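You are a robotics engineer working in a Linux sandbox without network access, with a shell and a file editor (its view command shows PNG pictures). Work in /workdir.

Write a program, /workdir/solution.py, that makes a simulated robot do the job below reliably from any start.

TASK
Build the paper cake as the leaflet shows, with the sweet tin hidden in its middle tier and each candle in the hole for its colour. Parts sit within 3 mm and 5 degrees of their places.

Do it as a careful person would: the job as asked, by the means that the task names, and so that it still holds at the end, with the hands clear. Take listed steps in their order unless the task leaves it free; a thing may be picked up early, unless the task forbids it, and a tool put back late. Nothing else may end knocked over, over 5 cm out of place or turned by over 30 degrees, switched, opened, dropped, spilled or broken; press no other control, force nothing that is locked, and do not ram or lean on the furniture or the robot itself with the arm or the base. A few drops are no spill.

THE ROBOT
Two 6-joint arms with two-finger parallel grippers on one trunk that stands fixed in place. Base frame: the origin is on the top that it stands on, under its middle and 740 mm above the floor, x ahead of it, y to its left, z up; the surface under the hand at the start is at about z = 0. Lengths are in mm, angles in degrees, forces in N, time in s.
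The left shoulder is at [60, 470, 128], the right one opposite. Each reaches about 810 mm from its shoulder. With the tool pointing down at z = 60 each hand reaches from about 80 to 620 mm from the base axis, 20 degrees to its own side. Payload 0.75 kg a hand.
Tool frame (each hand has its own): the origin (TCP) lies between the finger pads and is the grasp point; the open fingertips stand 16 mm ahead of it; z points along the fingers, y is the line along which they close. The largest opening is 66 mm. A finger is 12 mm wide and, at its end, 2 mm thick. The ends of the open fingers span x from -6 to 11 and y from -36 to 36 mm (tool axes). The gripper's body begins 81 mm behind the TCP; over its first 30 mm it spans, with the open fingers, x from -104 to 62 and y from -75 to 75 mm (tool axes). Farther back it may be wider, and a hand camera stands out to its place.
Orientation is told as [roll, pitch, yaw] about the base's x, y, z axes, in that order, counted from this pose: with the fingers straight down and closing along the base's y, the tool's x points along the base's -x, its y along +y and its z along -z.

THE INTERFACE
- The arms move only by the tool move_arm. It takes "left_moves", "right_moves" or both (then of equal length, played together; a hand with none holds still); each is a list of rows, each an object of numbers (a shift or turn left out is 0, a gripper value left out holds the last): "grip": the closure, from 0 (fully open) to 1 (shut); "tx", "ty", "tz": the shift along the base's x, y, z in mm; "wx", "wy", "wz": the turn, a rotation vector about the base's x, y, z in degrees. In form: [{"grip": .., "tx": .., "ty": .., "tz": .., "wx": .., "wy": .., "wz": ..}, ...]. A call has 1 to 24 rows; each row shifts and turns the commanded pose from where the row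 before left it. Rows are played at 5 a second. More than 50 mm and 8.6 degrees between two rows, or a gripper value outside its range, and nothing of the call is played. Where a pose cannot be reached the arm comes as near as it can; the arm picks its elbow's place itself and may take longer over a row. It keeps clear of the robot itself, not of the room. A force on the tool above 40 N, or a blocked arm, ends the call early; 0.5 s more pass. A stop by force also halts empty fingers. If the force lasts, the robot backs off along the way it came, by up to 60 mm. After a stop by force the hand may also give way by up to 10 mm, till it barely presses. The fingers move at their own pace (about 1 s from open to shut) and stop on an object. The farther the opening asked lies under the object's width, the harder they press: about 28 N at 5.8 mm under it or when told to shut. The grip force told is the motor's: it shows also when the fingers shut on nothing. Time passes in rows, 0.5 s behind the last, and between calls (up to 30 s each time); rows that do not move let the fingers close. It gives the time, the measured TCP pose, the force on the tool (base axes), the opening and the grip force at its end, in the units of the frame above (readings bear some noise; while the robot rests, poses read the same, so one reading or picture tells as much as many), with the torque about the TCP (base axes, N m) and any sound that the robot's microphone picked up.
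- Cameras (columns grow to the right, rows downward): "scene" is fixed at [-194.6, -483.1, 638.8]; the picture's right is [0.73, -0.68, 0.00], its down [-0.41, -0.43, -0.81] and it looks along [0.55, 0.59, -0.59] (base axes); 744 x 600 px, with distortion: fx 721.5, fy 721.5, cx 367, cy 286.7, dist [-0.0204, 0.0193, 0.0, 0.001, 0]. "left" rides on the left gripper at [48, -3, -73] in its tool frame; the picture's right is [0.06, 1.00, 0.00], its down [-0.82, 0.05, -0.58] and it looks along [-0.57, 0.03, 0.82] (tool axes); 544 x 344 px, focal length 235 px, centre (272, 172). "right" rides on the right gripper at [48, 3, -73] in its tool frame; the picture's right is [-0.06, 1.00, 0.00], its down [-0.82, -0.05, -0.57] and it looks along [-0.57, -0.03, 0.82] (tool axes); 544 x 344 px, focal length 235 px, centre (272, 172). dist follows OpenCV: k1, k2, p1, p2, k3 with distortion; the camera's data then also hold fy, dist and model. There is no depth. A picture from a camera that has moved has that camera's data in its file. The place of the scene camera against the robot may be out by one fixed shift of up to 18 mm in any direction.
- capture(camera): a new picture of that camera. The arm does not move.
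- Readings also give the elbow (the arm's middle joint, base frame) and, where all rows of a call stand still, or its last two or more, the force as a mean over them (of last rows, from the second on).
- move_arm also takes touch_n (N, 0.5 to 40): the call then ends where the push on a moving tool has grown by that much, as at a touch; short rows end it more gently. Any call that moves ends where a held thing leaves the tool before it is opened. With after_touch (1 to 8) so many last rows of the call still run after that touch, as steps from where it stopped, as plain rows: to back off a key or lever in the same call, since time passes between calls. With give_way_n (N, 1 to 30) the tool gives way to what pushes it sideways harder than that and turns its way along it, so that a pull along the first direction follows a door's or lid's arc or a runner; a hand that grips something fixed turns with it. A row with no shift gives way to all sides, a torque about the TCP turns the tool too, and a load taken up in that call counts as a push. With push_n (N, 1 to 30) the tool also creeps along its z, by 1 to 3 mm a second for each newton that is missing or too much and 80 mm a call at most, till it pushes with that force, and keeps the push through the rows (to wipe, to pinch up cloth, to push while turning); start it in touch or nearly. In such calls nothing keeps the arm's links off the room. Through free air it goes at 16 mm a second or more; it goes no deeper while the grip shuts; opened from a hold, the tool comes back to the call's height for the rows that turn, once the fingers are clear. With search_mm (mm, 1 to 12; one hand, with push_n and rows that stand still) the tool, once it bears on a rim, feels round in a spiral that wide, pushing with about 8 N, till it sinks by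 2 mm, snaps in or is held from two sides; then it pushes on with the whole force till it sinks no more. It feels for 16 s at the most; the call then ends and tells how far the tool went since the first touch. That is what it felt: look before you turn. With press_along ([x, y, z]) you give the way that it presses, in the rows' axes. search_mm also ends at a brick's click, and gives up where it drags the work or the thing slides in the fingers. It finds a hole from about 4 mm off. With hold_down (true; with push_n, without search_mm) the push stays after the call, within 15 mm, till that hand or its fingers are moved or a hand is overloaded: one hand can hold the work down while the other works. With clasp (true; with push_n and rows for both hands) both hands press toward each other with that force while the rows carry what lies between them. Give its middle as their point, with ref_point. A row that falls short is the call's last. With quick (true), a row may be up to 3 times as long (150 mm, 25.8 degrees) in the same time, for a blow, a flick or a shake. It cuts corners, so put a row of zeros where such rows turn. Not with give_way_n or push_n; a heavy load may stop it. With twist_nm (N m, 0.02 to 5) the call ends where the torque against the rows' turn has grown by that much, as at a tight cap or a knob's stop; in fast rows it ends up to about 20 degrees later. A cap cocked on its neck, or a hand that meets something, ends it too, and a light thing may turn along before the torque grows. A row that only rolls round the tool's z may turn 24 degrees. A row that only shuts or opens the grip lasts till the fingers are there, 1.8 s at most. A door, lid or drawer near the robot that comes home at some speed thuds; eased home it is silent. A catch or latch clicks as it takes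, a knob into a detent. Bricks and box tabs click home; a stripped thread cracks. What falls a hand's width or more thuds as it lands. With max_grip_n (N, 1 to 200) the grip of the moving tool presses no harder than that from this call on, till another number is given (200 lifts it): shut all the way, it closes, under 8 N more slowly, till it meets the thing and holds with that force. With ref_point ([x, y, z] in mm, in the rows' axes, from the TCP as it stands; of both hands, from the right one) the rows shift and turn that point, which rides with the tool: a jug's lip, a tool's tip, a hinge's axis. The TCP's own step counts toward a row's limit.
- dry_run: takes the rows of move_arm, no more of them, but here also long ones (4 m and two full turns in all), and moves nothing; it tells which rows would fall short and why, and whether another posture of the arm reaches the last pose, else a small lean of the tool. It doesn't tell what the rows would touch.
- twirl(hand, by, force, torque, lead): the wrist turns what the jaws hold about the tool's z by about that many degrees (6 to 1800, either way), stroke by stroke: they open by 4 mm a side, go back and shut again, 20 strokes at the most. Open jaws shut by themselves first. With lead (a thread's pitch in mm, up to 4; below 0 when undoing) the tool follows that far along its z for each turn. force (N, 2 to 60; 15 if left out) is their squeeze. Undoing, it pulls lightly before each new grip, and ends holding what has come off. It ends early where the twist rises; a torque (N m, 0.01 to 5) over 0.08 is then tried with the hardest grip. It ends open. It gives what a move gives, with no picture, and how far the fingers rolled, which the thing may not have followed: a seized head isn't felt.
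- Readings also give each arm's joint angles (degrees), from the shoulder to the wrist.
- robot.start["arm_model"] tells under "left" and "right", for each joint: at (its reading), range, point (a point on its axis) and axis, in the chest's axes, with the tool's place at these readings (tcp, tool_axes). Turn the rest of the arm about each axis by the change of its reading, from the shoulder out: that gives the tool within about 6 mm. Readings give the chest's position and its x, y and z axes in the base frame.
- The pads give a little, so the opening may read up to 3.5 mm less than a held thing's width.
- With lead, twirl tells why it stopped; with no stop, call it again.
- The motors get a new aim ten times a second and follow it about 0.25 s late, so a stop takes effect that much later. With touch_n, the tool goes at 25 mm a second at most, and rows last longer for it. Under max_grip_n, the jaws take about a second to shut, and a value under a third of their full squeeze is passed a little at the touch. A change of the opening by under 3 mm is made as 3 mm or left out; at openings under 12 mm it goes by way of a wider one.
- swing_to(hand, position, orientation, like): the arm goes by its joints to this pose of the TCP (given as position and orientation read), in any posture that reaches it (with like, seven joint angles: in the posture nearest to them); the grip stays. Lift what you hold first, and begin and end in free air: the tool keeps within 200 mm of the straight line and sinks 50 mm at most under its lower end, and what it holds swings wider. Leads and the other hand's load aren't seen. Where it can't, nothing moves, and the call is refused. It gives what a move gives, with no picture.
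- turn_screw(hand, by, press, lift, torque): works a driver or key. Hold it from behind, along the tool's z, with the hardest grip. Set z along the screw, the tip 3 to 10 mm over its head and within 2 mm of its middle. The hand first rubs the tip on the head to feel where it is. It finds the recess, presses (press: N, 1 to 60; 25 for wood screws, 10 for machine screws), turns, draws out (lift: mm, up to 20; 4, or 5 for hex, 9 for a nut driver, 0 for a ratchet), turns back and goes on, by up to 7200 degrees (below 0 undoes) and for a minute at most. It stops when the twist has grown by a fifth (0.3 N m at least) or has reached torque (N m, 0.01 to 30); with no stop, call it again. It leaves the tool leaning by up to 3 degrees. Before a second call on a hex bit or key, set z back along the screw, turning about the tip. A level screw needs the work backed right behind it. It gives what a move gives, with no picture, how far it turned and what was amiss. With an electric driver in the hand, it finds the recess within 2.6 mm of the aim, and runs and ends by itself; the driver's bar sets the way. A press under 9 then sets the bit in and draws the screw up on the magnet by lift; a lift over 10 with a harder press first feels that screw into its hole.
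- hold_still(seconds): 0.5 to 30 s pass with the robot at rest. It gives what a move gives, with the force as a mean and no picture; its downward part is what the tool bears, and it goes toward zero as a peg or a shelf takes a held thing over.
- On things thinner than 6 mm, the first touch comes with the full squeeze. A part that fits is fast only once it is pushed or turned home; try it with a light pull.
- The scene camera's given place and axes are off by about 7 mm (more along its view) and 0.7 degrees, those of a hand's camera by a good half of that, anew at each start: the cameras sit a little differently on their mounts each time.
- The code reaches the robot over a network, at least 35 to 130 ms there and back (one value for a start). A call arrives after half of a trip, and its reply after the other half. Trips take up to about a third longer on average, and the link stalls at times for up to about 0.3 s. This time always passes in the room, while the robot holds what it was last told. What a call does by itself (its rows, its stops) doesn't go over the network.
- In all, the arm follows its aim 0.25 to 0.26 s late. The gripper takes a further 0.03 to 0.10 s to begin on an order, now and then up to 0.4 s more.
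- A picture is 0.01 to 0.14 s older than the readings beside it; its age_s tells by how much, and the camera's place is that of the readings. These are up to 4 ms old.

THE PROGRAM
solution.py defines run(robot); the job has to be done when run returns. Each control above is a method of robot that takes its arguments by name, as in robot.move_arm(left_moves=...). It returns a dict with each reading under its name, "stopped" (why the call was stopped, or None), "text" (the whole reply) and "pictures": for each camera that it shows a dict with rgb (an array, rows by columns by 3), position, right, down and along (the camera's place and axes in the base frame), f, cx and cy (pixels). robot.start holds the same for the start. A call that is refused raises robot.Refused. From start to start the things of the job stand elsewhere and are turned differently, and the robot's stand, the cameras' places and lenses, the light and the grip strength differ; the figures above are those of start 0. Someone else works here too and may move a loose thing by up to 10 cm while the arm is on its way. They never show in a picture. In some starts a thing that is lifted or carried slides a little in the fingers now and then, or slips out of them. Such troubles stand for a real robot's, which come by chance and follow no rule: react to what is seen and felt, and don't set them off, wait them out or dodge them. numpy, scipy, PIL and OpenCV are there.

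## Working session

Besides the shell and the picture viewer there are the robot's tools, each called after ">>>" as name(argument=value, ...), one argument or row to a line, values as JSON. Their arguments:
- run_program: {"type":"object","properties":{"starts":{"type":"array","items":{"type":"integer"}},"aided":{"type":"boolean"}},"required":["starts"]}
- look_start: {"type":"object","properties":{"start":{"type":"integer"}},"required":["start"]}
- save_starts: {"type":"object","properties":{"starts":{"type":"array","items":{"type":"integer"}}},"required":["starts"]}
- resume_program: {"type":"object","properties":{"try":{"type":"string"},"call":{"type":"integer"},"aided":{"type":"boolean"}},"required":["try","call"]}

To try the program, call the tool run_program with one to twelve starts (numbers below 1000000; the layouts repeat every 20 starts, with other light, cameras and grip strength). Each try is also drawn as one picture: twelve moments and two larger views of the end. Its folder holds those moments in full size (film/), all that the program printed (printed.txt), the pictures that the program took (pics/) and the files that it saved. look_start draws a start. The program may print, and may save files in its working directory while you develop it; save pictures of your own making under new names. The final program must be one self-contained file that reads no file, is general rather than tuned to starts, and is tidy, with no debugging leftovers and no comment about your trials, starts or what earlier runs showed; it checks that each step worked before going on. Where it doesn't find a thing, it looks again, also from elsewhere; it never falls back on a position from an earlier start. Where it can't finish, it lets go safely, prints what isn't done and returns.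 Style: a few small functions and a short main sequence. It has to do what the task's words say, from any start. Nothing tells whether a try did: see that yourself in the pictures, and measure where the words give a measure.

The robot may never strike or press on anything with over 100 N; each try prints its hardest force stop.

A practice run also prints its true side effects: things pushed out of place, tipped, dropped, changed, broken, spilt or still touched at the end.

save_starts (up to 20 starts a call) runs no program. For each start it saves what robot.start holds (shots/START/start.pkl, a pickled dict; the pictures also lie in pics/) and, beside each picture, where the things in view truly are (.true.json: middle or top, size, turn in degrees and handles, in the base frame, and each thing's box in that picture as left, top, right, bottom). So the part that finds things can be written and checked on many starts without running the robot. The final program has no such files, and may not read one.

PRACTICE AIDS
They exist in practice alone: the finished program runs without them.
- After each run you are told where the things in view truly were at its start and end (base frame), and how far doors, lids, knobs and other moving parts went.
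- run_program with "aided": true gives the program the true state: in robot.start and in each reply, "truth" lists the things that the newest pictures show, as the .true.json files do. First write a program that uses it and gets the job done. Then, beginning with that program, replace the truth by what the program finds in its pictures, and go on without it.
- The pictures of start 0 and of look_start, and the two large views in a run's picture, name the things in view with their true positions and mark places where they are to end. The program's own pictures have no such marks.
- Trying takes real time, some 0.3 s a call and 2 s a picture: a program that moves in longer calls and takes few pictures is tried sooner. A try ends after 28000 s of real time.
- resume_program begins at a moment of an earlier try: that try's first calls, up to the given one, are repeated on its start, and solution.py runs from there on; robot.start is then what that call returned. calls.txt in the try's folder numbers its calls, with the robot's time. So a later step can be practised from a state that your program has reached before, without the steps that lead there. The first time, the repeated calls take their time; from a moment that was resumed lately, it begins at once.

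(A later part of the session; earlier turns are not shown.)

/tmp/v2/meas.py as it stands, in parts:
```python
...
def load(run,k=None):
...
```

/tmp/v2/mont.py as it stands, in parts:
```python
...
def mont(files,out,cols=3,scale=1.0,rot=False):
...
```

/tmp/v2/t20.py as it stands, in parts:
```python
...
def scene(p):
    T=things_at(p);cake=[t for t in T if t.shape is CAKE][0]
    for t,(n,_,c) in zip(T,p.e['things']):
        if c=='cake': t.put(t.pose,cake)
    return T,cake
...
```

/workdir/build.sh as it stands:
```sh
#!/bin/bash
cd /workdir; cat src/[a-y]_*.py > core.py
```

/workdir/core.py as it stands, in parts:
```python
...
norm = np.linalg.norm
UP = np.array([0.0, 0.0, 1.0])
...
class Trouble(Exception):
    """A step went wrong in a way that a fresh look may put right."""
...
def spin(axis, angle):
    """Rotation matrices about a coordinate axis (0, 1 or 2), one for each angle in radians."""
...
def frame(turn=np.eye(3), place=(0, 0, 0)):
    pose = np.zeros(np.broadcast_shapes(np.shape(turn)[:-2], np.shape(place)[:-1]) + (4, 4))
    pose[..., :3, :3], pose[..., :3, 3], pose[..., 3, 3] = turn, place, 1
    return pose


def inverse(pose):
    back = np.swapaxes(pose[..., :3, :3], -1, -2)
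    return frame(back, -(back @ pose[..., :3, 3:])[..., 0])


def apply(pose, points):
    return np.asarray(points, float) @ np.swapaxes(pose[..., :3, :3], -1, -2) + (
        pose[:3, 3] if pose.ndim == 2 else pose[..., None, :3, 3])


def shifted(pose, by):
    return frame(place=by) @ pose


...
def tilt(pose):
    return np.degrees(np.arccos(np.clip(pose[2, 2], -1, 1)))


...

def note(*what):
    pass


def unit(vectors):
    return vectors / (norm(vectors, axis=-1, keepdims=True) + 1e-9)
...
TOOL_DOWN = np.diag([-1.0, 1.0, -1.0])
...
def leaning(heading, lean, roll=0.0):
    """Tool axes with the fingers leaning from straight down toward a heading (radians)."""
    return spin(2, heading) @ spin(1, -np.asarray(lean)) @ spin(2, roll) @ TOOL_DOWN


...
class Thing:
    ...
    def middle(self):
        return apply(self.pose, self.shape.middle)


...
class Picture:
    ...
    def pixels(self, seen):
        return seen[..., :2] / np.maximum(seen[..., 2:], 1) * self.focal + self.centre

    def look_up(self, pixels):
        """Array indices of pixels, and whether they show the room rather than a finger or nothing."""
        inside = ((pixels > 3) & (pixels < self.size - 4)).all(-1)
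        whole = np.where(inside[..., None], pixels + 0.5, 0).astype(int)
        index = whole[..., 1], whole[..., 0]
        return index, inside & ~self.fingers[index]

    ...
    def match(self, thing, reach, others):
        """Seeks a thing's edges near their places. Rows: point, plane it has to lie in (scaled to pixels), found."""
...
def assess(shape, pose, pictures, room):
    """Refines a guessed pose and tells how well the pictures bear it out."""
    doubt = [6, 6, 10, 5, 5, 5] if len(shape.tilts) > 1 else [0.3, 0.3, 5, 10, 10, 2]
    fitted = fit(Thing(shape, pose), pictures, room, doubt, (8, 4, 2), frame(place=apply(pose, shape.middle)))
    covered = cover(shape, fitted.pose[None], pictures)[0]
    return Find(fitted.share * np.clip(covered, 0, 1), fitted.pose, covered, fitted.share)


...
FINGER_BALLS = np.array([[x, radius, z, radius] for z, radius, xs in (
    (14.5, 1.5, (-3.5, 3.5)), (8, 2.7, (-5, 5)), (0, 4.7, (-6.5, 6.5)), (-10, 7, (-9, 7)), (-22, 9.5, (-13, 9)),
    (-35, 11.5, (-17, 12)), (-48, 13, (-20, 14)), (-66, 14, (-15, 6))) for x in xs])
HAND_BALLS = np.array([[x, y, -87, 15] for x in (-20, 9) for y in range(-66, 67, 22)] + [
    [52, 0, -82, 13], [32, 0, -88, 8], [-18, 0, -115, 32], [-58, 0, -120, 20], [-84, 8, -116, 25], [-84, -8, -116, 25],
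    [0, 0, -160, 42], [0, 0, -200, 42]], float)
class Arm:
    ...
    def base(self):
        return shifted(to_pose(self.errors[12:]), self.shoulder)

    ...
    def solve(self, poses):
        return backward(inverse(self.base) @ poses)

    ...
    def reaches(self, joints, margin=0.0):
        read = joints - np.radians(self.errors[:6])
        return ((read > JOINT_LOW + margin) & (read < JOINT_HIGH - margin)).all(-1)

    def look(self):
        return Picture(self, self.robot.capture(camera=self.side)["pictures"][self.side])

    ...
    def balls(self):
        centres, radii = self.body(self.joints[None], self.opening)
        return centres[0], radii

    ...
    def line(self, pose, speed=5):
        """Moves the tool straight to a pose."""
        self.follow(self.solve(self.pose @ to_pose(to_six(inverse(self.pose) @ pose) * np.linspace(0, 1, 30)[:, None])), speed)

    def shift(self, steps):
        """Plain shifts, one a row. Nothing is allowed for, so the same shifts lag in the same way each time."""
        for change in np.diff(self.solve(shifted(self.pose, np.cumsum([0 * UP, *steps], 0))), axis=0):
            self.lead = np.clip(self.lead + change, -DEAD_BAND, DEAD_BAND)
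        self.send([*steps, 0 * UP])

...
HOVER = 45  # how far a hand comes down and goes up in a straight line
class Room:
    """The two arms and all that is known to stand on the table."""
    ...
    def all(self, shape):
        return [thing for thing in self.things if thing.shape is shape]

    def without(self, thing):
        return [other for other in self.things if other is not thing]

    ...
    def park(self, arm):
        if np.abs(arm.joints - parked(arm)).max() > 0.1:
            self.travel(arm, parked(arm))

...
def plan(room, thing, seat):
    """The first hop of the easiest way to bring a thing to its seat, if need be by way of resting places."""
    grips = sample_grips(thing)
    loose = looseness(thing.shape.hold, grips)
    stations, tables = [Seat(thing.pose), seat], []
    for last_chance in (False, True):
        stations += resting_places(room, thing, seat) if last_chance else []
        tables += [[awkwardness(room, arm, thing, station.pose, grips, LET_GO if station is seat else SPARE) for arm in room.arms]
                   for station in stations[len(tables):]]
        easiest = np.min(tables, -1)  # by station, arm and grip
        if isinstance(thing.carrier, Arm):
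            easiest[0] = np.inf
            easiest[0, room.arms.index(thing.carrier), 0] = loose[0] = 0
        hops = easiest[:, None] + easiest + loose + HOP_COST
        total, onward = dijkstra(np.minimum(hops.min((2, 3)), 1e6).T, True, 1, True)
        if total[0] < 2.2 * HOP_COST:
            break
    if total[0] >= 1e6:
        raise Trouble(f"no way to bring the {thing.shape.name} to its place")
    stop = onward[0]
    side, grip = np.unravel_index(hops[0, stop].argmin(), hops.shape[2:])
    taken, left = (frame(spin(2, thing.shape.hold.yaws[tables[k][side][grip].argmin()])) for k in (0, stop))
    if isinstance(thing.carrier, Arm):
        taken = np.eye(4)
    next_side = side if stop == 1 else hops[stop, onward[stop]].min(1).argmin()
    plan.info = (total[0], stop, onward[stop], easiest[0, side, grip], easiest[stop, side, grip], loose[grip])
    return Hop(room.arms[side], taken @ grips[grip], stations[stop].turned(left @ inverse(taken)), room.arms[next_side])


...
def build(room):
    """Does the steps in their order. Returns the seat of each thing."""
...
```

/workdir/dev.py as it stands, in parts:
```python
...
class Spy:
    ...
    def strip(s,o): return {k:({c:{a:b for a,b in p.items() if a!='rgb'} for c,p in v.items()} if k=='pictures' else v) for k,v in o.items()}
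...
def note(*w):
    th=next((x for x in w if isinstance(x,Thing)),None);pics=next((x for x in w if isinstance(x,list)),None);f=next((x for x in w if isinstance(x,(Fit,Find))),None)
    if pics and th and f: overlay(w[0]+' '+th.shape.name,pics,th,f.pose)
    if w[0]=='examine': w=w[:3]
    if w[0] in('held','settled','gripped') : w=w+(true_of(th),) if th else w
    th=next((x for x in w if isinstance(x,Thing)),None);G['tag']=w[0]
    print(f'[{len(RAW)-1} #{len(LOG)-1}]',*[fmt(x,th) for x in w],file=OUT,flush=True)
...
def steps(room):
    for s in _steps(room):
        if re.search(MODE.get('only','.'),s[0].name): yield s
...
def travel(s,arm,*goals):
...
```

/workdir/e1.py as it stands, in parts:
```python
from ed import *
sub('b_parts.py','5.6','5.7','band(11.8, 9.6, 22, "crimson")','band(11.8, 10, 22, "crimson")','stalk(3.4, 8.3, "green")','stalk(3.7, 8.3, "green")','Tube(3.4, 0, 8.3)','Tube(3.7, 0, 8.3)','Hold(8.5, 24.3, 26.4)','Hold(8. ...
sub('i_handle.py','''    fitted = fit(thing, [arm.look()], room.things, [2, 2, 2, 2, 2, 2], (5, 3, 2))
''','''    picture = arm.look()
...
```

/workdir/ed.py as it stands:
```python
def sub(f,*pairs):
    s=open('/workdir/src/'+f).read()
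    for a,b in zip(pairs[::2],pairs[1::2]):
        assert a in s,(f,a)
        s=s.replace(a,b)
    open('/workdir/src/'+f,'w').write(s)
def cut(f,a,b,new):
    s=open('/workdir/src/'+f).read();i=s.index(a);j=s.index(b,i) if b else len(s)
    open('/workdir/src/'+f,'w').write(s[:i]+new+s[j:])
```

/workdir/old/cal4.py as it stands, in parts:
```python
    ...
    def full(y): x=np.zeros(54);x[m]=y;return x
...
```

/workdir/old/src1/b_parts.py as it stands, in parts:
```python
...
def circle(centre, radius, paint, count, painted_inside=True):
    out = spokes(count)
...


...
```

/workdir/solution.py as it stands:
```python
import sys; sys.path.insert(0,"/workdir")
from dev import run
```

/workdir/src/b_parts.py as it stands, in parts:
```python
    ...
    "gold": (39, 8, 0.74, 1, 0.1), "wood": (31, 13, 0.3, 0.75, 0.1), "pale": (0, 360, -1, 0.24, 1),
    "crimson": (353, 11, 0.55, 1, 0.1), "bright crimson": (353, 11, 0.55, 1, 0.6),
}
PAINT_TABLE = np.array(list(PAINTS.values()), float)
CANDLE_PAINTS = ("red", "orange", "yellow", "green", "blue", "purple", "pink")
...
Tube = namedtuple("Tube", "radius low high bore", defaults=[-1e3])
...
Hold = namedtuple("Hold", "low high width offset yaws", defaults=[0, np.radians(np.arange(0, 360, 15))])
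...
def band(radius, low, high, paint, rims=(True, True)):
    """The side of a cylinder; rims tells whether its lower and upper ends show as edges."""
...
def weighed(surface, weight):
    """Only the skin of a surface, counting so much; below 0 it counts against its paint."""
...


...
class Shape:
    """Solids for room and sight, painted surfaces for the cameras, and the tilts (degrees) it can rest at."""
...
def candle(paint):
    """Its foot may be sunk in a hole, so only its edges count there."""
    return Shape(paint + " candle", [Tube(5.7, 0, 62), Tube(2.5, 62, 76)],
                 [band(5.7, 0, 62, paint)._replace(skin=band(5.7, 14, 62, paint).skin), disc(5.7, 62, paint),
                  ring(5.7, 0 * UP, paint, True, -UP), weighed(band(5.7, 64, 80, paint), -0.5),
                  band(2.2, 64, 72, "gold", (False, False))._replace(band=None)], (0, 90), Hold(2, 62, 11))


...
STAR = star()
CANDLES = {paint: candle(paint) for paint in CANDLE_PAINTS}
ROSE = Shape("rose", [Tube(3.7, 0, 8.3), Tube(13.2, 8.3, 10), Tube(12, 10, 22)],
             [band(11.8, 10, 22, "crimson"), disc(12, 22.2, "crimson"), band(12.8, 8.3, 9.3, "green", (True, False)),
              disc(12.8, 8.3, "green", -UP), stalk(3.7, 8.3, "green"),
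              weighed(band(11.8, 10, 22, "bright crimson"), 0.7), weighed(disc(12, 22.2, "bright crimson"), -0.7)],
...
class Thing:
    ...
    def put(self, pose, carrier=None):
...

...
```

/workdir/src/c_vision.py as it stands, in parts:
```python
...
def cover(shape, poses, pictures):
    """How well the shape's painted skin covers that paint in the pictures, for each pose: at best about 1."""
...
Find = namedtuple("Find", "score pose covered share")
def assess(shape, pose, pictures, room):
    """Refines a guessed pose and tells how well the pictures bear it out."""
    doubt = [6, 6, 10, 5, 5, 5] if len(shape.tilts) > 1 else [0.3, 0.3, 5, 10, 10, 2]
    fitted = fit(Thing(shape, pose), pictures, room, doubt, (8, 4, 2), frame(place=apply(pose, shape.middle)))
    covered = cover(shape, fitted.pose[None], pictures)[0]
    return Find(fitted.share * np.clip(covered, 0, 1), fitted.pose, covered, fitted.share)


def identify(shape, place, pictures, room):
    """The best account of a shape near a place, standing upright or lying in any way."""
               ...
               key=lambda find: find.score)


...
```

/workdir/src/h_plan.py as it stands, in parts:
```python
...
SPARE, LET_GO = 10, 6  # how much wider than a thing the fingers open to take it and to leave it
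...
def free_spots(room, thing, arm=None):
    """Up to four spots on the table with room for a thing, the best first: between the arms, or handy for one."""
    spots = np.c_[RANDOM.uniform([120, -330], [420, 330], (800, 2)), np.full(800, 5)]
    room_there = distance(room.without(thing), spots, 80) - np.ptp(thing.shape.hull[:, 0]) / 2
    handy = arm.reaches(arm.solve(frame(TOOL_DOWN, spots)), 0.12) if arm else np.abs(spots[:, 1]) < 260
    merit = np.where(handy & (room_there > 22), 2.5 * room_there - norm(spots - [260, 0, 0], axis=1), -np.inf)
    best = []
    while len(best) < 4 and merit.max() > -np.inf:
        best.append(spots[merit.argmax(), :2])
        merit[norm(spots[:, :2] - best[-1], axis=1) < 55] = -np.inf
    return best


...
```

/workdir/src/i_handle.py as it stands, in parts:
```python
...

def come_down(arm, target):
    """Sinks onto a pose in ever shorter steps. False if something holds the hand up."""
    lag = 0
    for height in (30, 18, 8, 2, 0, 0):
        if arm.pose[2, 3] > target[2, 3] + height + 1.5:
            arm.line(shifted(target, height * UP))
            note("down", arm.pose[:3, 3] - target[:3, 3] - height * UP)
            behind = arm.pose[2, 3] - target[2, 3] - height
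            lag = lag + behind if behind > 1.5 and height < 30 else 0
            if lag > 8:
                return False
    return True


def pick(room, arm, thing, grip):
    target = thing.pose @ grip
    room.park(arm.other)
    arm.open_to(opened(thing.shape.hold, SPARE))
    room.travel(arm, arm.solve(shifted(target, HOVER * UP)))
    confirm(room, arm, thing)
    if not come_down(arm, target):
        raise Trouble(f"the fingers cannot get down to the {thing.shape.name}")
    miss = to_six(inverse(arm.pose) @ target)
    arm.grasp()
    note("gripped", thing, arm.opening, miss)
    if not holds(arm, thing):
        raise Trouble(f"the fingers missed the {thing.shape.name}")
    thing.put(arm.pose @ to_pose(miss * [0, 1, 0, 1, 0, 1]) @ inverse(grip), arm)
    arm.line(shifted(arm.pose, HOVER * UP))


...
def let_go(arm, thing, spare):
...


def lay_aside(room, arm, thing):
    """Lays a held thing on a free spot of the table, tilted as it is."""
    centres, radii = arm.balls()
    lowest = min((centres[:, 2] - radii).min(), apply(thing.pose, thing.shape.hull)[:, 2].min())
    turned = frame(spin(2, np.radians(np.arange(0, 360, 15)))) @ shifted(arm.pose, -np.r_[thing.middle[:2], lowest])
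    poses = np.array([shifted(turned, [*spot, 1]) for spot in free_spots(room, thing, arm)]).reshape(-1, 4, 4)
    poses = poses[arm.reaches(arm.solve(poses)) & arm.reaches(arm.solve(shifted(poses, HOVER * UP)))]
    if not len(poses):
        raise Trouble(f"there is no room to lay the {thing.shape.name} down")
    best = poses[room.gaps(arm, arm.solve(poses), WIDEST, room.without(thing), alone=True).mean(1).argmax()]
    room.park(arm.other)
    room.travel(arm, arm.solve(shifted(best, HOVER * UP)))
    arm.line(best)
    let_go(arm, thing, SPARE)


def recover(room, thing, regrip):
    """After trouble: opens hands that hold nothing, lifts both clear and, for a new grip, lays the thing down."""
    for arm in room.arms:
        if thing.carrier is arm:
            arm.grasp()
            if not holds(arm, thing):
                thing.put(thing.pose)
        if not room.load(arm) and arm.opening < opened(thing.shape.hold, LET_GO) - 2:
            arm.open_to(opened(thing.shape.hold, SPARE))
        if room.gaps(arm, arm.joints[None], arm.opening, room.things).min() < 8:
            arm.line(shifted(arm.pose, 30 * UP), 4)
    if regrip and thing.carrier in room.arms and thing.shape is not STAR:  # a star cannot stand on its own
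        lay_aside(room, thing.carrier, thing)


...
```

View /workdir/v/m.png

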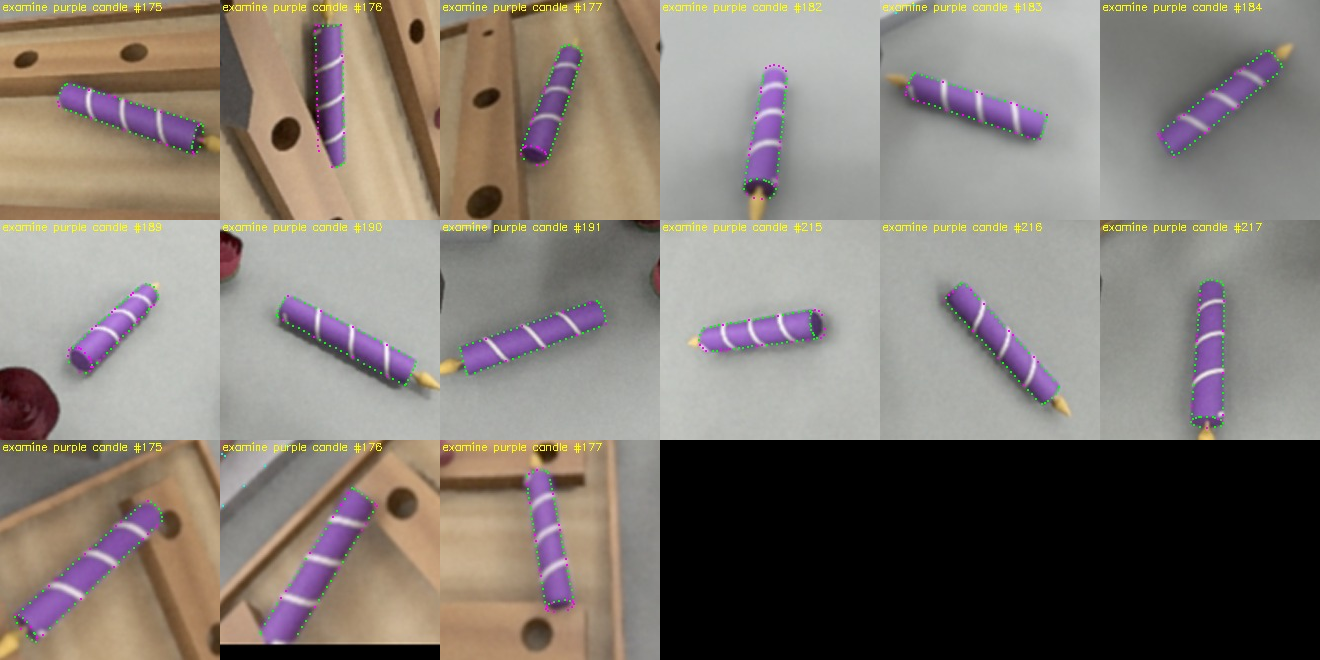

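```bash
cd /workdir && export OMP_NUM_THREADS=1 OPENBLAS_NUM_THREADS=1 && cat t20.py | head -20; cat meas.py | head -30; cat > t38.py <<'E'
from meas import *
from t20 import scene
import re,glob
def ccases(run,lying=True):
    d,A,P=load('runs/'+run);L=open(f'runs/{run}/notes.txt').read().split('\n')
    for l in L:
        m=re.match(r'\[(\d+) #(\d+)\] examine (\w+ candle) c\S+ s(\S+) t(\S+)',l)
        if m and float(m[4])>.4 and (float(m[5])>45)==lying:
            n=int(m[2]);ps=P[n-2:n+1];T,cake=scene(ps[-1]);th=[t for t in T if t.shape.name==m[3]][0]
            mid=np.array(re.findall(r'-?\d+\.?\d*',l.split('mid')[1])[:3],float)
            yield int(m[1]),ps,T,th,mid
if __name__=='__main__':
  for run in sys.argv[1:]:
    H=[]
    for call,ps,T,th,mid in list(ccases(run,False))[:14]:
        f=assess(th.shape,shifted(th.pose,mid-th.middle),ps,[t for t in T if t is not th])
        for p in ps:
            px=p.pixels(apply(inverse(p.camera)@f.pose,np.arange(63,80,1.5)[:,None]*UP));ix,ok=p.look_up(px)
            if ok.all(): H.append(cv2.cvtColor(p.rgb[ix][None],cv2.COLOR_RGB2HSV)[0])
    H=np.array(H);print(run,len(H));print(np.median(H,0).T.round(2));print(np.percentile(H[:,3:6].reshape(-1,3),[5,25,75,95],axis=0).T.round(2).tolist())
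E
python t38.py 028_start22 028_start25 026_start12
```

```text
from meas import *
def show(p,things,scale=1.5,reach=2):
    im=cv2.resize((255*np.clip(p.rgb[...,::-1],0,1)**.8).astype(np.uint8),None,fx=scale,fy=scale,interpolation=cv2.INTER_CUBIC)
    for t in things:
        if len(t.shape.edges) and (t.shape is CAKE or t.carrier):
            rows=p.match(t,reach,things);ok=(rows[:,7]>0)&(np.abs((rows[:,:3]*rows[:,3:6]).sum(1)-rows[:,6])<.9)
            for (x,y),g in zip((p.pixels(apply(inverse(p.camera),rows[:,:3]))+.5)*scale,ok): im[int(y)-1:int(y)+1,int(x)-1:int(x)+1]=(0,255,0) if g else (255,0,255)
    return im[::-1,::-1].copy()
def scene(p):
    T=things_at(p);cake=[t for t in T if t.shape is CAKE][0]
    for t,(n,_,c) in zip(T,p.e['things']):
        if c=='cake': t.put(t.pose,cake)
    return T,cake
if __name__=='__main__':
    d,A,P=load('runs/'+sys.argv[1]);ims=[]
    for n in map(int,sys.argv[2:]):
        T,cake=scene(P[n]);ims.append(show(P[n],T))
    mont(ims,'v/m.png',2,1)
from core import *
import core,pickle,sys
from mont import mont
np.set_printoptions(precision=2,suppress=True,linewidth=170)
rad=np.radians
class FakeRobot:
    def __init__(s,k=0): s.start=pickle.load(open(f'/workdir/shots/{k}/start.pkl','rb'))
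def load(run,k=None):
    d=pickle.load(open(run+'/log.pkl','rb'))
    k=int(run.split('start')[-1])%20
    r=FakeRobot(k);A={s:Arm(r,s) for s in('left','right')}
    A['left'].other,A['right'].other=A['right'],A['left']
    for s in A: A[s].errors=d['errors'][s]
    P=[]
    for e in d['log']:
        a=A[e['side']];a.other.read,a.other.opening=e['all'][a.other.side];a.read=e['read'];a.mount=e.get('mount',a.mount);a.opening=e['opening'];p=Picture(a,e['shot']);p.e=e;P.append(p)
    return d,A,P
def tool(A,e,side):
    a=A[side];return a.base@forward(e['all'][side][0]+rad(a.errors[:6]))[0]
def rectify(p,T,u,v,o,ur,vr,res=.1):
    """image on plane through o (frame T) with axes u,v; grid lines every 5"""
    us=np.arange(ur[0],ur[1],res);vs=np.arange(vr[1],vr[0],-res)
    pts=np.array(o)+us[None,:,None]*np.array(u)+vs[:,None,None]*np.array(v)
    px=p.pixels(apply(inverse(p.camera)@T,pts)).astype(np.float32)
    im=cv2.remap(p.e['shot']['rgb'][...,::-1].copy(),px[...,0],px[...,1],cv2.INTER_CUBIC)
    im=(255*(im/255.)**.6).astype(np.uint8);ov=im.copy()
    st=10 if ur[1]-ur[0]>70 else 5
    for x in range(int(np.ceil(ur[0]/st))*st,int(ur[1]),st):
        c=int((x-ur[0])/res);cv2.line(ov,(c,0),(c,im.shape[0]),(255,255,0));cv2.putText(im,str(x),(c+1,10),0,.33,(0,255,255)) if x%(2*st)==0 else 0
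    for y in range(int(np.ceil(vr[0]/st))*st,int(vr[1]),st):
028_start22 42
[[41.45 35.52 38.47 39.42 39.6  39.61 39.53 38.7  37.36 37.65 38.27 38.81]
 [ 0.79  0.78  0.72  0.72  0.71  0.7   0.68  0.62  0.48  0.23  0.12  0.09]
 [ 0.48  0.49  0.57  0.65  0.66  0.67  0.68  0.67  0.65  0.63  0.58  0.59]]
[[36.73, 38.33, 40.51, 41.15], [0.67, 0.69, 0.73, 0.76], [0.5, 0.58, 0.74, 0.82]]
028_start25 42
[[42.19 38.45 38.37 38.56 38.78 38.73 38.46 37.49 35.9  34.92 34.15 36.64]
 [ 0.76  0.75  0.72  0.72  0.72  0.71  0.69  0.64  0.51  0.42  0.32  0.21]
 [ 0.47  0.48  0.55  0.6   0.63  0.64  0.64  0.64  0.63  0.64  0.61  0.58]]
[[35.76, 37.08, 40.38, 42.42], [0.66, 0.69, 0.74, 0.77], [0.46, 0.53, 0.7, 0.76]]
026_start12 42
[[41.68 30.97 37.47 38.97 39.22 39.31 39.28 38.33 37.19 35.96 35.74 38.87]
 [ 0.66  0.69  0.7   0.72  0.72  0.71  0.7   0.65  0.51  0.3   0.11  0.09]
 [ 0.41  0.46  0.54  0.6   0.62  0.61  0.6   0.59  0.61  0.61  0.61  0.6 ]]
[[36.06, 38.09, 39.94, 40.95], [0.68, 0.7, 0.74, 0.76], [0.46, 0.54, 0.67, 0.75]]
```

```bash
cd /workdir && export OMP_NUM_THREADS=1 OPENBLAS_NUM_THREADS=1 && cp -r src old/src_ctx8 && python - <<'E'
from ed import *
sub('b_parts.py','''CANDLES = {paint: candle(paint) for paint in CANDLE_PAINTS}
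''','''CANDLES = {paint: candle(paint) for paint in CANDLE_PAINTS}
FLAME = Shape("flame", [Tube(2.5, 62, 76)], [band(1.5, 65, 74, "gold")])
EITHER_END = np.array([np.eye(4), frame(spin(0, np.pi), 62 * UP)])
''')
sub('c_vision.py','''    covered = cover(shape, fitted.pose[None], pictures)[0]
    return Find(fitted.share * np.clip(covered, 0, 1), fitted.pose, covered, fitted.share)
''','''    pose = fitted.pose
    if shape in CANDLES.values() and tilt(pose) > 45:  # only the flame tells a lying candle's ends apart
        pose = pose @ EITHER_END[cover(FLAME, pose @ EITHER_END, pictures).argmax()]
    covered = cover(shape, pose[None], pictures)[0]
    return Find(fitted.share * np.clip(covered, 0, 1), pose, covered, fitted.share)
''')
E
./build.sh; cat > t39.py <<'E'
from t38 import *
for run in sys.argv[1:]:
    for call,ps,T,th,mid in ccases(run):
        others=[t for t in T if t is not th]
        tr=[t for p in ps for t in p.e['truth'] or [] if t['name']==th.shape.name.replace(' ',' paper ')]
        out=[]
        for k in range(2):
            f=identify(th.shape,mid,ps,others);c=cover(FLAME,f.pose@EITHER_END,ps)
            out.append(f"{c} off{norm(apply(f.pose,38*UP)-tr[0]['centre']) if tr else -1:.0f} c{f.covered:.2f}")
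        print(run[1:3],run[9:],call,th.shape.name[:3],' | '.join(out))
E
python t39.py 027_start16 027_start18 027_start19 028_start20 028_start22 028_start24 028_start25 2>&1 | cut -c1-110 | awk 'NR%2==0 || /pur/'
```

```text
27 16 696 red [-0.59 -0.79] off5 c0.72 | [-0.54 -0.79] off5 c0.71
27 16 711 red [-0.54 -0.74] off5 c0.62 | [-0.54 -0.74] off5 c0.61
27 16 726 red [-0.52 -0.74] off5 c0.55 | [-0.52 -0.74] off5 c0.56
27 16 742 red [-0.55 -0.74] off5 c0.61 | [-0.55 -0.74] off5 c0.61
27 16 959 gre [-0.73 -0.77] off7 c0.74 | [-0.67 -0.77] off9 c0.69
27 16 974 gre [-0.59 -0.77] off9 c0.75 | [-0.66 -0.77] off7 c0.79
27 16 991 gre [-0.68 -0.79] off9 c0.75 | [-0.71 -0.78] off8 c0.72
27 16 1673 red [-0.58 -0.73] off5 c0.68 | [-0.58 -0.73] off5 c0.70
27 16 1691 red [-0.66 -0.68] off5 c0.64 | [-0.64 -0.67] off5 c0.66
27 16 1709 red [-0.7 -0.7] off18 c0.79 | [-0.7 -0.7] off18 c0.77
27 16 1725 red [-0.73 -0.75] off5 c0.72 | [-0.73 -0.76] off5 c0.74
27 16 1740 red [-0.67 -0.68] off5 c0.69 | [-0.65 -0.68] off5 c0.66
27 16 1758 gre [-0.61 -0.78] off8 c0.84 | [-0.64 -0.79] off9 c0.76
27 16 1775 gre [-0.7  -0.75] off9 c0.78 | [-0.63 -0.75] off8 c0.75
27 16 1790 gre [-0.61 -0.74] off9 c0.77 | [-0.62 -0.75] off9 c0.79
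27 16 1807 gre [-0.71 -0.79] off7 c0.81 | [-0.67 -0.78] off8 c0.74
27 18 721 yel [-0.33 -0.47] off5 c0.62 | [-0.33 -0.47] off5 c0.63
27 18 962 yel [-0.58 -0.71] off4 c0.81 | [-0.58 -0.71] off4 c0.78
27 18 977 yel [-0.49 -0.64] off3 c0.75 | [-0.51 -0.61] off3 c0.78
27 18 992 yel [-0.54 -0.57] off4 c0.68 | [-0.54 -0.58] off4 c0.66
27 19 880 pin [-0.13  0.  ] off8 c0.11 | [-0.13  0.  ] off9 c0.11
27 19 929 pin [-0.58 -0.7 ] off5 c0.89 | [-0.58 -0.69] off5 c0.89
27 19 946 pin [-0.6  -0.68] off5 c0.83 | [-0.7 -0.7] off14 c0.82
27 19 962 pin [-0.57 -0.63] off4 c0.79 | [-0.58 -0.63] off4 c0.77
27 19 1530 pin [-0.52 -0.67] off4 c0.88 | [-0.67 -0.69] off4 c0.83
27 19 1545 pin [-0.52 -0.62] off5 c0.80 | [-0.51 -0.63] off4 c0.83
27 19 1560 pin [-0.54 -0.63] off4 c0.83 | [-0.52 -0.62] off4 c0.83
27 19 1574 pin [-0.58 -0.71] off5 c0.88 | [-0.56 -0.7 ] off5 c0.88
27 19 1591 pin [-0.62 -0.68] off4 c0.83 | [-0.62 -0.68] off4 c0.82
28 20 827 gre [-0.47 -0.77] off6 c0.91 | [-0.46 -0.75] off6 c0.88
28 20 875 gre [-0.46 -0.73] off6 c0.97 | [-0.46 -0.74] off6 c0.96
28 22 909 pur [-0.21 -0.7 ] off2 c0.57 | [-0.31 -0.7 ] off2 c0.60
28 22 952 pur [-0.66 -0.73] off2 c0.73 | [-0.66 -0.74] off2 c0.73
28 22 994 pur [-0.58 -0.74] off2 c0.65 | [-0.56 -0.75] off2 c0.66
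28 22 1212 pur [-0.58 -0.74] off2 c0.81 | [-0.6  -0.73] off2 c0.75
28 22 1231 pur [-0.58 -0.76] off2 c0.75 | [-0.59 -0.77] off2 c0.72
28 22 1471 pur [-0.37 -0.65] off16 c0.54 | [-0.38 -0.6 ] off16 c0.54
28 22 1491 pur [-0.49 -0.72] off2 c0.74 | [-0.52 -0.72] off2 c0.72
28 24 1149 blu [-0.56 -0.67] off9 c0.46 | [ 0.15 -0.67] off4 c0.47
28 24 1165 blu [ 0.26 -0.72] off4 c0.48 | [ 0.17 -0.72] off4 c0.49
28 24 1180 blu [ 0.09 -0.74] off4 c0.48 | [ 0.15 -0.74] off4 c0.41
28 25 895 pur [-0.43 -0.8 ] off5 c0.74 | [-0.42 -0.78] off5 c0.74
```

```bash
cd /workdir && export OMP_NUM_THREADS=1 OPENBLAS_NUM_THREADS=1 && cat > t39.py <<'E'
from t38 import *
ims=[]
for run,calls in (('027_start16',(696,974)),('027_start18',(962,)),('027_start19',(946,)),('028_start22',(952,)),('028_start24',(1149,))):
    for call,ps,T,th,mid in ccases(run):
        if call in calls:
            others=[t for t in T if t is not th];f=identify(th.shape,mid,ps,others)
            for p in ps:
                px=p.pixels(apply(inverse(p.camera)@f.pose,np.array([67,69,71])[:,None]*UP));ix,ok=p.look_up(px)
                print(run,call,cv2.cvtColor(p.rgb[ix][None],cv2.COLOR_RGB2HSV)[0].round(2).tolist().__repr__()[:0],cv2.cvtColor(p.rgb[ix][None],cv2.COLOR_RGB2HSV)[0].mean(0).round(2))
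                c=px[1];M=np.array([[5,0,75-5*c[0]],[0,5,75-5*c[1]]]);im=cv2.warpAffine((255*np.clip(p.rgb[...,::-1],0,1)).astype(np.uint8),M,(150,150),flags=cv2.INTER_CUBIC)
                for x,y in px@M[:,:2].T+M[:,2]: cv2.circle(im,(int(x),int(y)),1,(255,0,0))
                ims.append(im)
mont(ims,'v/m.png',9,1)
E
python t39.py
```

```text
027_start16 696  [29.33  0.57  0.7 ]
027_start16 696  [38.98  0.63  0.71]
027_start16 696  [37.71  0.61  0.64]
027_start16 974  [52.82  0.57  0.54]
027_start16 974  [88.34  0.36  0.7 ]
027_start16 974  [41.35  0.6   0.71]
027_start18 962  [39.57  0.65  0.8 ]
027_start18 962  [40.12  0.64  0.97]
027_start18 962  [38.99  0.63  0.85]
027_start19 946  [250.66   0.17   0.76]
027_start19 946  [51.34  0.02  0.48]
027_start19 946  [336.14   0.23   0.74]
028_start22 952  [40.23  0.62  0.69]
028_start22 952  [37.64  0.64  0.47]
028_start22 952  [39.73  0.63  0.68]
028_start24 1149  [181.43   0.32   0.58]
028_start24 1149  [35.    0.72  0.76]
028_start24 1149  [34.73  0.73  0.52]
```

View /workdir/v/m.png

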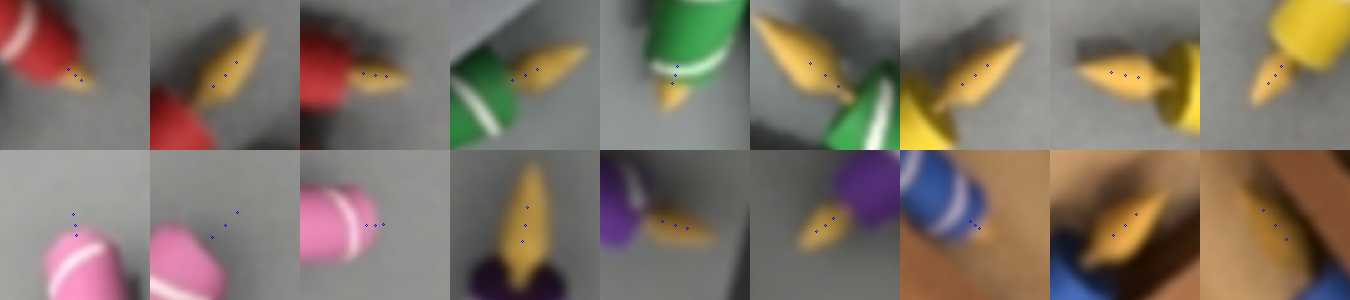

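```bash
cd /workdir && export OMP_NUM_THREADS=1 OPENBLAS_NUM_THREADS=1 && python - <<'E'
from ed import *
sub('b_parts.py','''"bright crimson": (353, 11, 0.55, 1, 0.6),
''','''"bright crimson": (353, 11, 0.55, 1, 0.6), "flame": (39, 7, 0.6, 1, 0.1),
''','band(1.5, 65, 74, "gold")','band(1.5, 65, 77, "flame")','band(2.2, 64, 72, "gold", (False, False))._replace(band=None)','weighed(band(2.2, 65, 75, "flame"), 1)')
E
./build.sh; cat > t39.py <<'E'
from t38 import *
R=[]
for run in sys.argv[1:]:
    for call,ps,T,th,mid in ccases(run):
        others=[t for t in T if t is not th]
        tr=[t for p in ps for t in p.e['truth'] or [] if t['name']==th.shape.name.replace(' ',' paper ')]
        for k in range(2):
            f=identify(th.shape,mid,ps,others);c=cover(FLAME,f.pose@EITHER_END,ps);off=norm(apply(f.pose,38*UP)-tr[0]['centre']) if tr else -1
            R.append((c[0]-c[1],off))
            if c[0]-c[1]<.4 or off>10: print(run[1:3],run[9:],call,th.shape.name[:3],f"{c} off{off:.0f} c{f.covered:.2f} s{f.share:.2f}")
print(len(R),np.percentile(R,[5,25,50,75],axis=0).T)
E
python t39.py 027_start16 027_start18 027_start19 028_start20 028_start22 028_start24 028_start25 2>&1 | cut -c1-110
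```

```text
27 16 689 red [-0.34 -0.73] off5 c0.46 s0.66
27 19 880 pin [-0.13  0.  ] off8 c0.11 s0.81
27 19 880 pin [0.02 0.  ] off24 c0.26 s0.62
156 [[0.62 0.88 1.01 1.18]
 [1.98 3.81 4.63 5.86]]
```

```bash
cd /workdir && python - <<'E'
import glob,re,numpy as np
seqs=[]
for f in sorted(glob.glob('runs/02[678]_start*/notes.txt')):
    cur=[]
    for l in open(f):
        if '] down' in l: cur.append(float(re.findall(r'-?\d+\.?\d*',l.split('down')[1])[2]))
        elif cur:
            seqs.append((f[5:16],l[:60].strip(),cur));cur=[]
print(len(seqs))
for k in range(5): print(k,np.percentile([s[2][k] for s in seqs if len(s[2])>k],[0,5,50,95,100]).round(1),sum(len(s[2])>k for s in seqs))
for s in seqs:
    if sum(v>1.5 for v in s[2][1:])>=2: print(s)
E
```

```text
322
0 [-5.8 -1.9  0.   1.9  5.1] 322
1 [-4.7 -1.1  0.2  1.7  3.9] 322
2 [-2.9 -1.2  0.1  1.3  5.8] 322
3 [-6.6 -1.7 -0.1  1.1  2.7] 322
4 [-3.2 -1.6 -0.3  1.3  4.5] 227
('027_start16', '[1249 #275] gripped rose 25.8 [-0.2 0.2 0.2 1.6 0.9 0.6]', [-1.5, 0.7, 0.7, -0.2, 1.9, 1.8])
('027_start17', '[504 #111] gripped lid 34.1 [0.  0.3 0.3 1.8 -0.8 1.5]', [-0.1, 0.2, -0.4, 0.7, 2.5, 2.2])
('027_start19', '[1027 #231] gripped rose 25.8 [0.1 0.4 0.7 2. -1.4 1. ]', [-0.8, 0.1, 0.7, 0.4, 2.5, 2.2])
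('028_start20', '[885 #175] TROUBLE the fingers cannot get down to the green', [-1.4, -3.1, 3.0, 1.6, 2.8, 2.7])
('028_start20', '[1149 #219] gripped rose 25.7 [0.2 0.4 0.4 2.2 -1.8 0.2]', [1.3, -0.2, 0.2, 1.3, 2.3, 1.9])
('028_start22', '[964 #185] gripped purple candle 10.8 [0.5 -0.1 -0.  0.2 -0.', [-0.9, -0.8, 2.8, 0.5, 2.6, 2.5])
('028_start22', '[1222 #218] TROUBLE the right arm stopped: stopped in row 3', [-0.9, 0.6, -0.2, 2.7, 4.5])
('028_start22', '[1481 #241] TROUBLE the fingers cannot get down to the purpl', [1.6, -0.5, 0.0, 2.1, 3.9, 3.9])
```

```bash
cd /workdir && python - <<'E'
from ed import *
sub('b_parts.py',''' weighed(band(5.7, 64, 80, paint), -0.5),
                  weighed(band(2.2, 65, 75, "flame"), 1)], (0, 90), Hold(2, 62, 11))''',''' weighed(band(5.7, 64, 80, paint), -0.5)], (0, 90), Hold(2, 62, 11))''')
cut('i_handle.py','def come_down','def pick','''def come_down(arm, target):
    """Sinks onto a pose in ever shorter steps. False if something holds the hand up well above it."""
    lag, most_lag = 0, norm((target[:3, 3] - arm.shoulder)[:2]) / 70  # the arm is stiffer near its shoulder
    for height in (30, 18, 10, 5, 2, 0, 0):
        if arm.pose[2, 3] > target[2, 3] + height + 1.5:
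            arm.line(shifted(target, height * UP))
            note("down", arm.pose[:3, 3] - target[:3, 3] - height * UP)
            behind = arm.pose[2, 3] - target[2, 3] - height
            lag = lag + behind if behind > 1.5 and height < 18 else 0
            if lag > most_lag:
                arm.shift([0.7 * lag * UP])
                return height + behind < 5
    return True


''')
cut('i_handle.py','def lay_aside','def recover','''def lay_aside(room, arm, thing):
    """Lays a held thing on a free spot of the table: tilted as it is or, failing that, with the fingers down."""
    centres, radii = (values[:2 * len(FINGER_BALLS) + len(HAND_BALLS)] for values in arm.balls())
    spots = free_spots(room, thing, arm) + free_spots(room, thing)
    for turn in (np.eye(3), TOOL_DOWN @ arm.pose[:3, :3].T):
        move = frame(turn, -turn @ thing.middle)
        lowest = min((apply(move, centres)[:, 2] - radii).min(), apply(move @ thing.pose, thing.shape.hull)[:, 2].min())
        turned = frame(spin(2, np.radians(np.arange(0, 360, 15)))) @ move @ arm.pose
        poses = np.array([shifted(turned, [*spot, 2 - lowest]) for spot in spots]).reshape(-1, 4, 4)
        poses = poses[arm.reaches(arm.solve(poses)) & arm.reaches(arm.solve(shifted(poses, HOVER * UP)))]
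        gaps = room.gaps(arm, arm.solve(poses), arm.opening, room.without(thing), alone=True)
        if (gaps.min(1) > 0).any():
            best = poses[np.where(gaps.min(1) > 0, gaps.mean(1), 0).argmax()]
            room.park(arm.other)
            room.travel(arm, arm.solve(shifted(best, HOVER * UP)))
            come_down(arm, best)
            return let_go(arm, thing, SPARE)
    raise Trouble(f"there is no room to lay the {thing.shape.name} down")


''')
sub('h_plan.py','''    merit = np.where(handy & (room_there > 22),''','''    supple = cdist(spots[:, :2], [either.shoulder[:2] for either in room.arms]).min(1) > 290
    merit = np.where(handy & supple & (room_there > 22),''')
E
./build.sh; export OMP_NUM_THREADS=1 OPENBLAS_NUM_THREADS=1; cat > t40.py <<'E'
from t37 import *
import glob
n_ok=0
for run in ['028_start25','028_start22','026_start12']:
    d,A,P=load('runs/'+run);seen=set()
    for p in P:
        held=[n for n,_,c in p.e['things'] if c=='arm']
        if not held or (held[0],p.e['call']//150) in seen: continue
        seen.add((held[0],p.e['call']//150))
        T,cake=scene(p)
        for a in A.values(): a.read,a.opening=p.e['all'][a.side]
        room=Room.__new__(Room);room.things=T;room.cake=cake;room.arms=tuple(A.values());room.floor=30
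        th=T[[c for n,_,c in p.e['things']].index('arm')];arm=min(A.values(),key=lambda a:norm(a.pose[:3,3]-th.middle));th.put(th.pose,arm)
        room.park=lambda a:None;room.travel=lambda a,g:None;box=[]
        core.come_down=lambda a,b:box.append(b);core.let_go=lambda *a:None
        try: lay_aside(room,arm,th);b=box[0]@th.local;print(f"{th.shape.name[:3]}:{arm.side[0]}{apply(b,th.shape.middle).round()}t{tilt(b):.0f}".replace('. ',' ').replace('  ',' '),end='; ')
        except Trouble as t: print(th.shape.name,'FAIL',end='; ')
    print()
E
python t40.py | cut -c1-900
```

```text
sweet tin FAIL; dru:l[128 126 23.]t180; lid:l[130 75 14.]t0; top tier FAIL; star FAIL; red:r[ 163 -100  40.]t0; ora:r[131 -87 40.]t0; ora:l[256 117 40.]t0; yel:l[223 119 40.]t0; gre:r[139 -52 40.]t0; blu:r[142 -51 40.]t1; pur:r[140 -60 40.]t0; pur:r[135 -65 40.]t0; pur:r[140 115 42.]t0; purple candle FAIL; 
swe:l[230 146 11.]t0; dru:l[190  7 24.]t1; lid:l[225 128 14.]t1; top:l[232 114 21.]t0; sta:r[197 40 39.]t0; red:r[ 197 -209  40.]t0; red:r[216 78 40.]t0; ora:r[257 -55 40.]t0; ora:l[214 108 40.]t1; yel:l[201 89 40.]t0; gre:r[259 -58 40.]t0; blu:r[199 32 40.]t0; pur:r[ 182 -201  8.]t90; pur:r[198 29 45.]t1; pur:r[197 37 40.]t0; pur:r[144  1 40.]t0; pur:r[ 178 -200  40.]t1; pin:r[146 -29 40.]t0; ros:r[ 188 -195  15.]t90; ros:l[146 -17 13.]t0; ros:r[184 -57 13.]t1; 
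swe:l[204 125 11.]t0; dru:l[200 161 23.]t0; lid:l[203  1 14.]t0; top:l[202 -2 21.]t0; sta:r[203 15 39.]t0; red:r[205  1 40.]t0; red:l[178 -52 40.]t0; ora:r[192 57 40.]t0; yel:r[210 -19 40.]t0; gre:r[208 -10 40.]t1; blu:r[203 14 40.]t0; pur:r[249 -51 40.]t0; pin:l[216 98 40.]t0; ros:r[164 -45 15.]t90; ros:l[192 157 13.]t0; ros:r[148 -6 13.]t0; ros:r[167 -69 13.]t0; 
```

```bash
cd /workdir && export OMP_NUM_THREADS=1 OPENBLAS_NUM_THREADS=1; cat > t41.py <<'E'
from t37 import *
d,A,P=load('runs/028_start25');seen=set()
for p in P:
    held=[n for n,_,c in p.e['things'] if c=='arm']
    if not held or (held[0],p.e['call']//150) in seen or held[0][:3] not in 'swe top sta pur': continue
    seen.add((held[0],p.e['call']//150))
    T,cake=scene(p)
    for a in A.values(): a.read,a.opening=p.e['all'][a.side]
    room=Room.__new__(Room);room.things=T;room.cake=cake;room.arms=tuple(A.values());room.floor=30
    th=T[[c for n,_,c in p.e['things']].index('arm')];arm=min(A.values(),key=lambda a:norm(a.pose[:3,3]-th.middle));th.put(th.pose,arm)
    print(held,arm.side,np.array(free_spots(room,th,arm)).round().tolist(),np.array(free_spots(room,th)).round().tolist(),'lean',round(180-tilt(arm.pose)))
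    if held[0][:3]=='swe': print([(t.shape.name[:5],t.middle[:2].round().tolist()) for t in T if 'cand' not in t.shape.name])
E
python t41.py | cut -c1-500
```

```text
['sweet tin'] left [] [[145.0, -21.0], [140.0, 47.0], [130.0, 103.0], [155.0, -95.0]] lean 0
[('trunk', [0.0, 0.0]), ('room ', [556.0, 0.0]), ('cake ', [319.0, -21.0]), ('drum', [368.0, 202.0]), ('top t', [264.0, 346.0]), ('lid', [237.0, 232.0]), ('sweet', [318.0, -22.0]), ('star', [418.0, -347.0]), ('rose', [242.0, -309.0]), ('rose', [147.0, -243.0]), ('rose', [211.0, -261.0]), ('rose', [130.0, -169.0]), ('tray', [315.0, 268.0]), ('rack ', [325.0, -273.0])]
['top tier'] left [] [[145.0, -4.0], [142.0, -59.0], [143.0, 54.0], [168.0, 116.0]] lean 4
['star'] right [] [[143.0, 17.0], [144.0, -45.0], [130.0, 75.0], [166.0, -106.0]] lean 2
['purple candle'] right [] [[144.0, -41.0], [142.0, 36.0], [137.0, 109.0], [189.0, -6.0]] lean 53
['purple candle'] right [] [[144.0, -25.0], [138.0, 59.0], [137.0, -85.0], [140.0, 115.0]] lean 56
['purple candle'] right [] [[144.0, -7.0], [135.0, 62.0], [120.0, -57.0], [139.0, 119.0]] lean 60
['purple candle'] right [] [[141.0, -1.0], [133.0, 64.0], [138.0, -71.0], [129.0, 124.0]] lean 63
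```

>>> look_start(
  start=25,
)

```text
time_s: 0.0
left_position: [394.6, 468.7, 202.0]
left_orientation: [0.1, 1.1, 0.0]
left_contact_force: [-1.0, 0.5, 0.4]
left_torque: [-0.01, 0.03, 0.01]
left_opening: 66.0
left_grip_force: 0.0
left_joint angles: [0.3, -3.7, 0.0, 99.4, -0.1, 85.5, 0.2]
left_elbow: [100.1, 470.0, 431.2]
right_position: [288.5, -303.4, 318.7]
right_orientation: [-0.6, 0.8, 0.1]
right_contact_force: [0.6, -0.6, -0.4]
right_torque: [-0.04, -0.02, 0.01]
right_opening: 66.0
right_grip_force: 0.1
right_joint angles: [36.1, -11.5, 0.0, 85.1, 0.0, 107.5, 35.9]
right_elbow: [58.9, -471.0, 433.9]
chest position: [0.0, 0.2, 128.1]
chest axes: [[1.0, 0.0, 0.0], [0.0, 1.0, 0.0], [0.0, 0.0, 1.0]]
pictures: runs/029_start25/pics/000_scene.png, runs/029_start25/pics/000_right.png, runs/029_start25/pics/000_left.png
```

```bash
cd /workdir && export OMP_NUM_THREADS=1 OPENBLAS_NUM_THREADS=1; python - <<'E'
from ed import *
sub('h_plan.py','''RANDOM.uniform([120, -330], [420, 330], (800, 2)), np.full(800, 5)]''','''RANDOM.uniform([120, -480], [460, 480], (1500, 2)), np.full(1500, 5)]''')
sub('i_handle.py','''    for turn in (np.eye(3), TOOL_DOWN @ arm.pose[:3, :3].T):
''','''    for turn in (np.eye(3), *leaning(0, [0, 0.5]) @ arm.pose[:3, :3].T):
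''')
E
./build.sh; python t40.py | head -1 | cut -c1-900
```

```text
swe:l[361 455 11.]t0; dru:l[140 108 23.]t180; lid:l[367 461 14.]t0; top:l[402 447 21.]t0; sta:r[ 357 -472  39.]t0; red:r[454 -68 40.]t0; ora:r[ 357 -463  40.]t0; ora:l[224 119 40.]t0; yel:l[234 116 40.]t0; gre:r[138 -67 40.]t0; blu:r[ 366 -464  40.]t1; pur:r[ 409 -441  40.]t0; pur:r[ 416 -445  40.]t0; pur:r[ 425 -442  42.]t0; pur:r[ 358 -463  24.]t63; 
```

View /workdir/runs/029_start25/pics/000_scene.png

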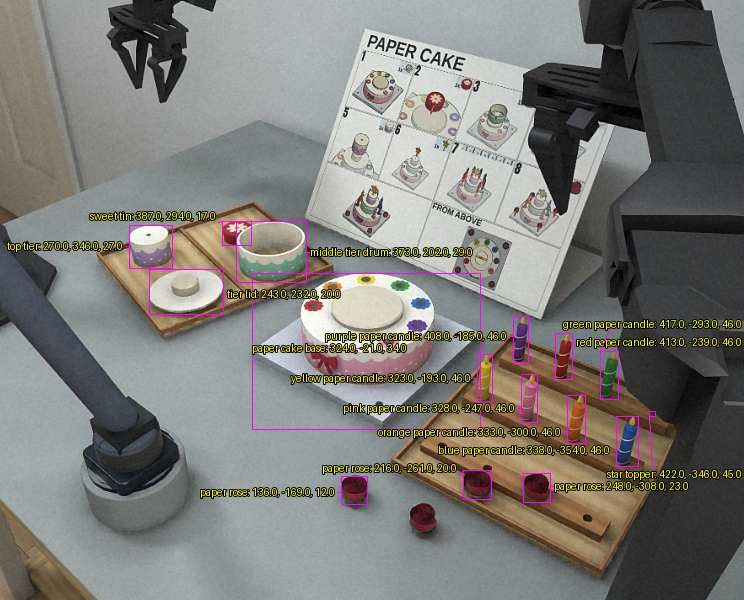

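```bash
cd /workdir && cat > final.sh <<'E'
#!/bin/bash
cd /workdir; ./build.sh
python - <<'P'
import re
s=open('core.py').read()
s=s.replace('def note(*what):\n    pass\n\n\n','')
s=re.sub(r'(?m)^ +(note\(|plan\.info = ).*\n','',s)
assert 'note(' not in s and 'plan.info' not in s
open('solution.py','w').write(s)
P
python -m pyflakes solution.py 2>/dev/null; python -c "import solution"; wc solution.py
E
chmod +x final.sh
cat > devstub.sh <<'E'
#!/bin/bash
cd /workdir; ./build.sh; printf 'import sys; sys.path.insert(0,"/workdir")\nfrom dev import run\n' > solution.py
E
chmod +x devstub.sh
python - <<'E'
from ed import *
s=open('/workdir/src/a_geom.py').read()
open('/workdir/src/a_geom.py','w').write('''"""Builds the paper cake of the leaflet with two arms and their hand cameras.

The arms are calibrated on the cake base. Every part is then found by fitting a model of it to pictures, taken with
a planned grip, measured in the hand by the other arm's camera, lowered into its place by feel and checked by a look.
Lengths are in mm; poses are 4 x 4 matrices in the base frame.
"""
'''+s)
E
./final.sh
```

```text
 1465  9462 74771 solution.py
```

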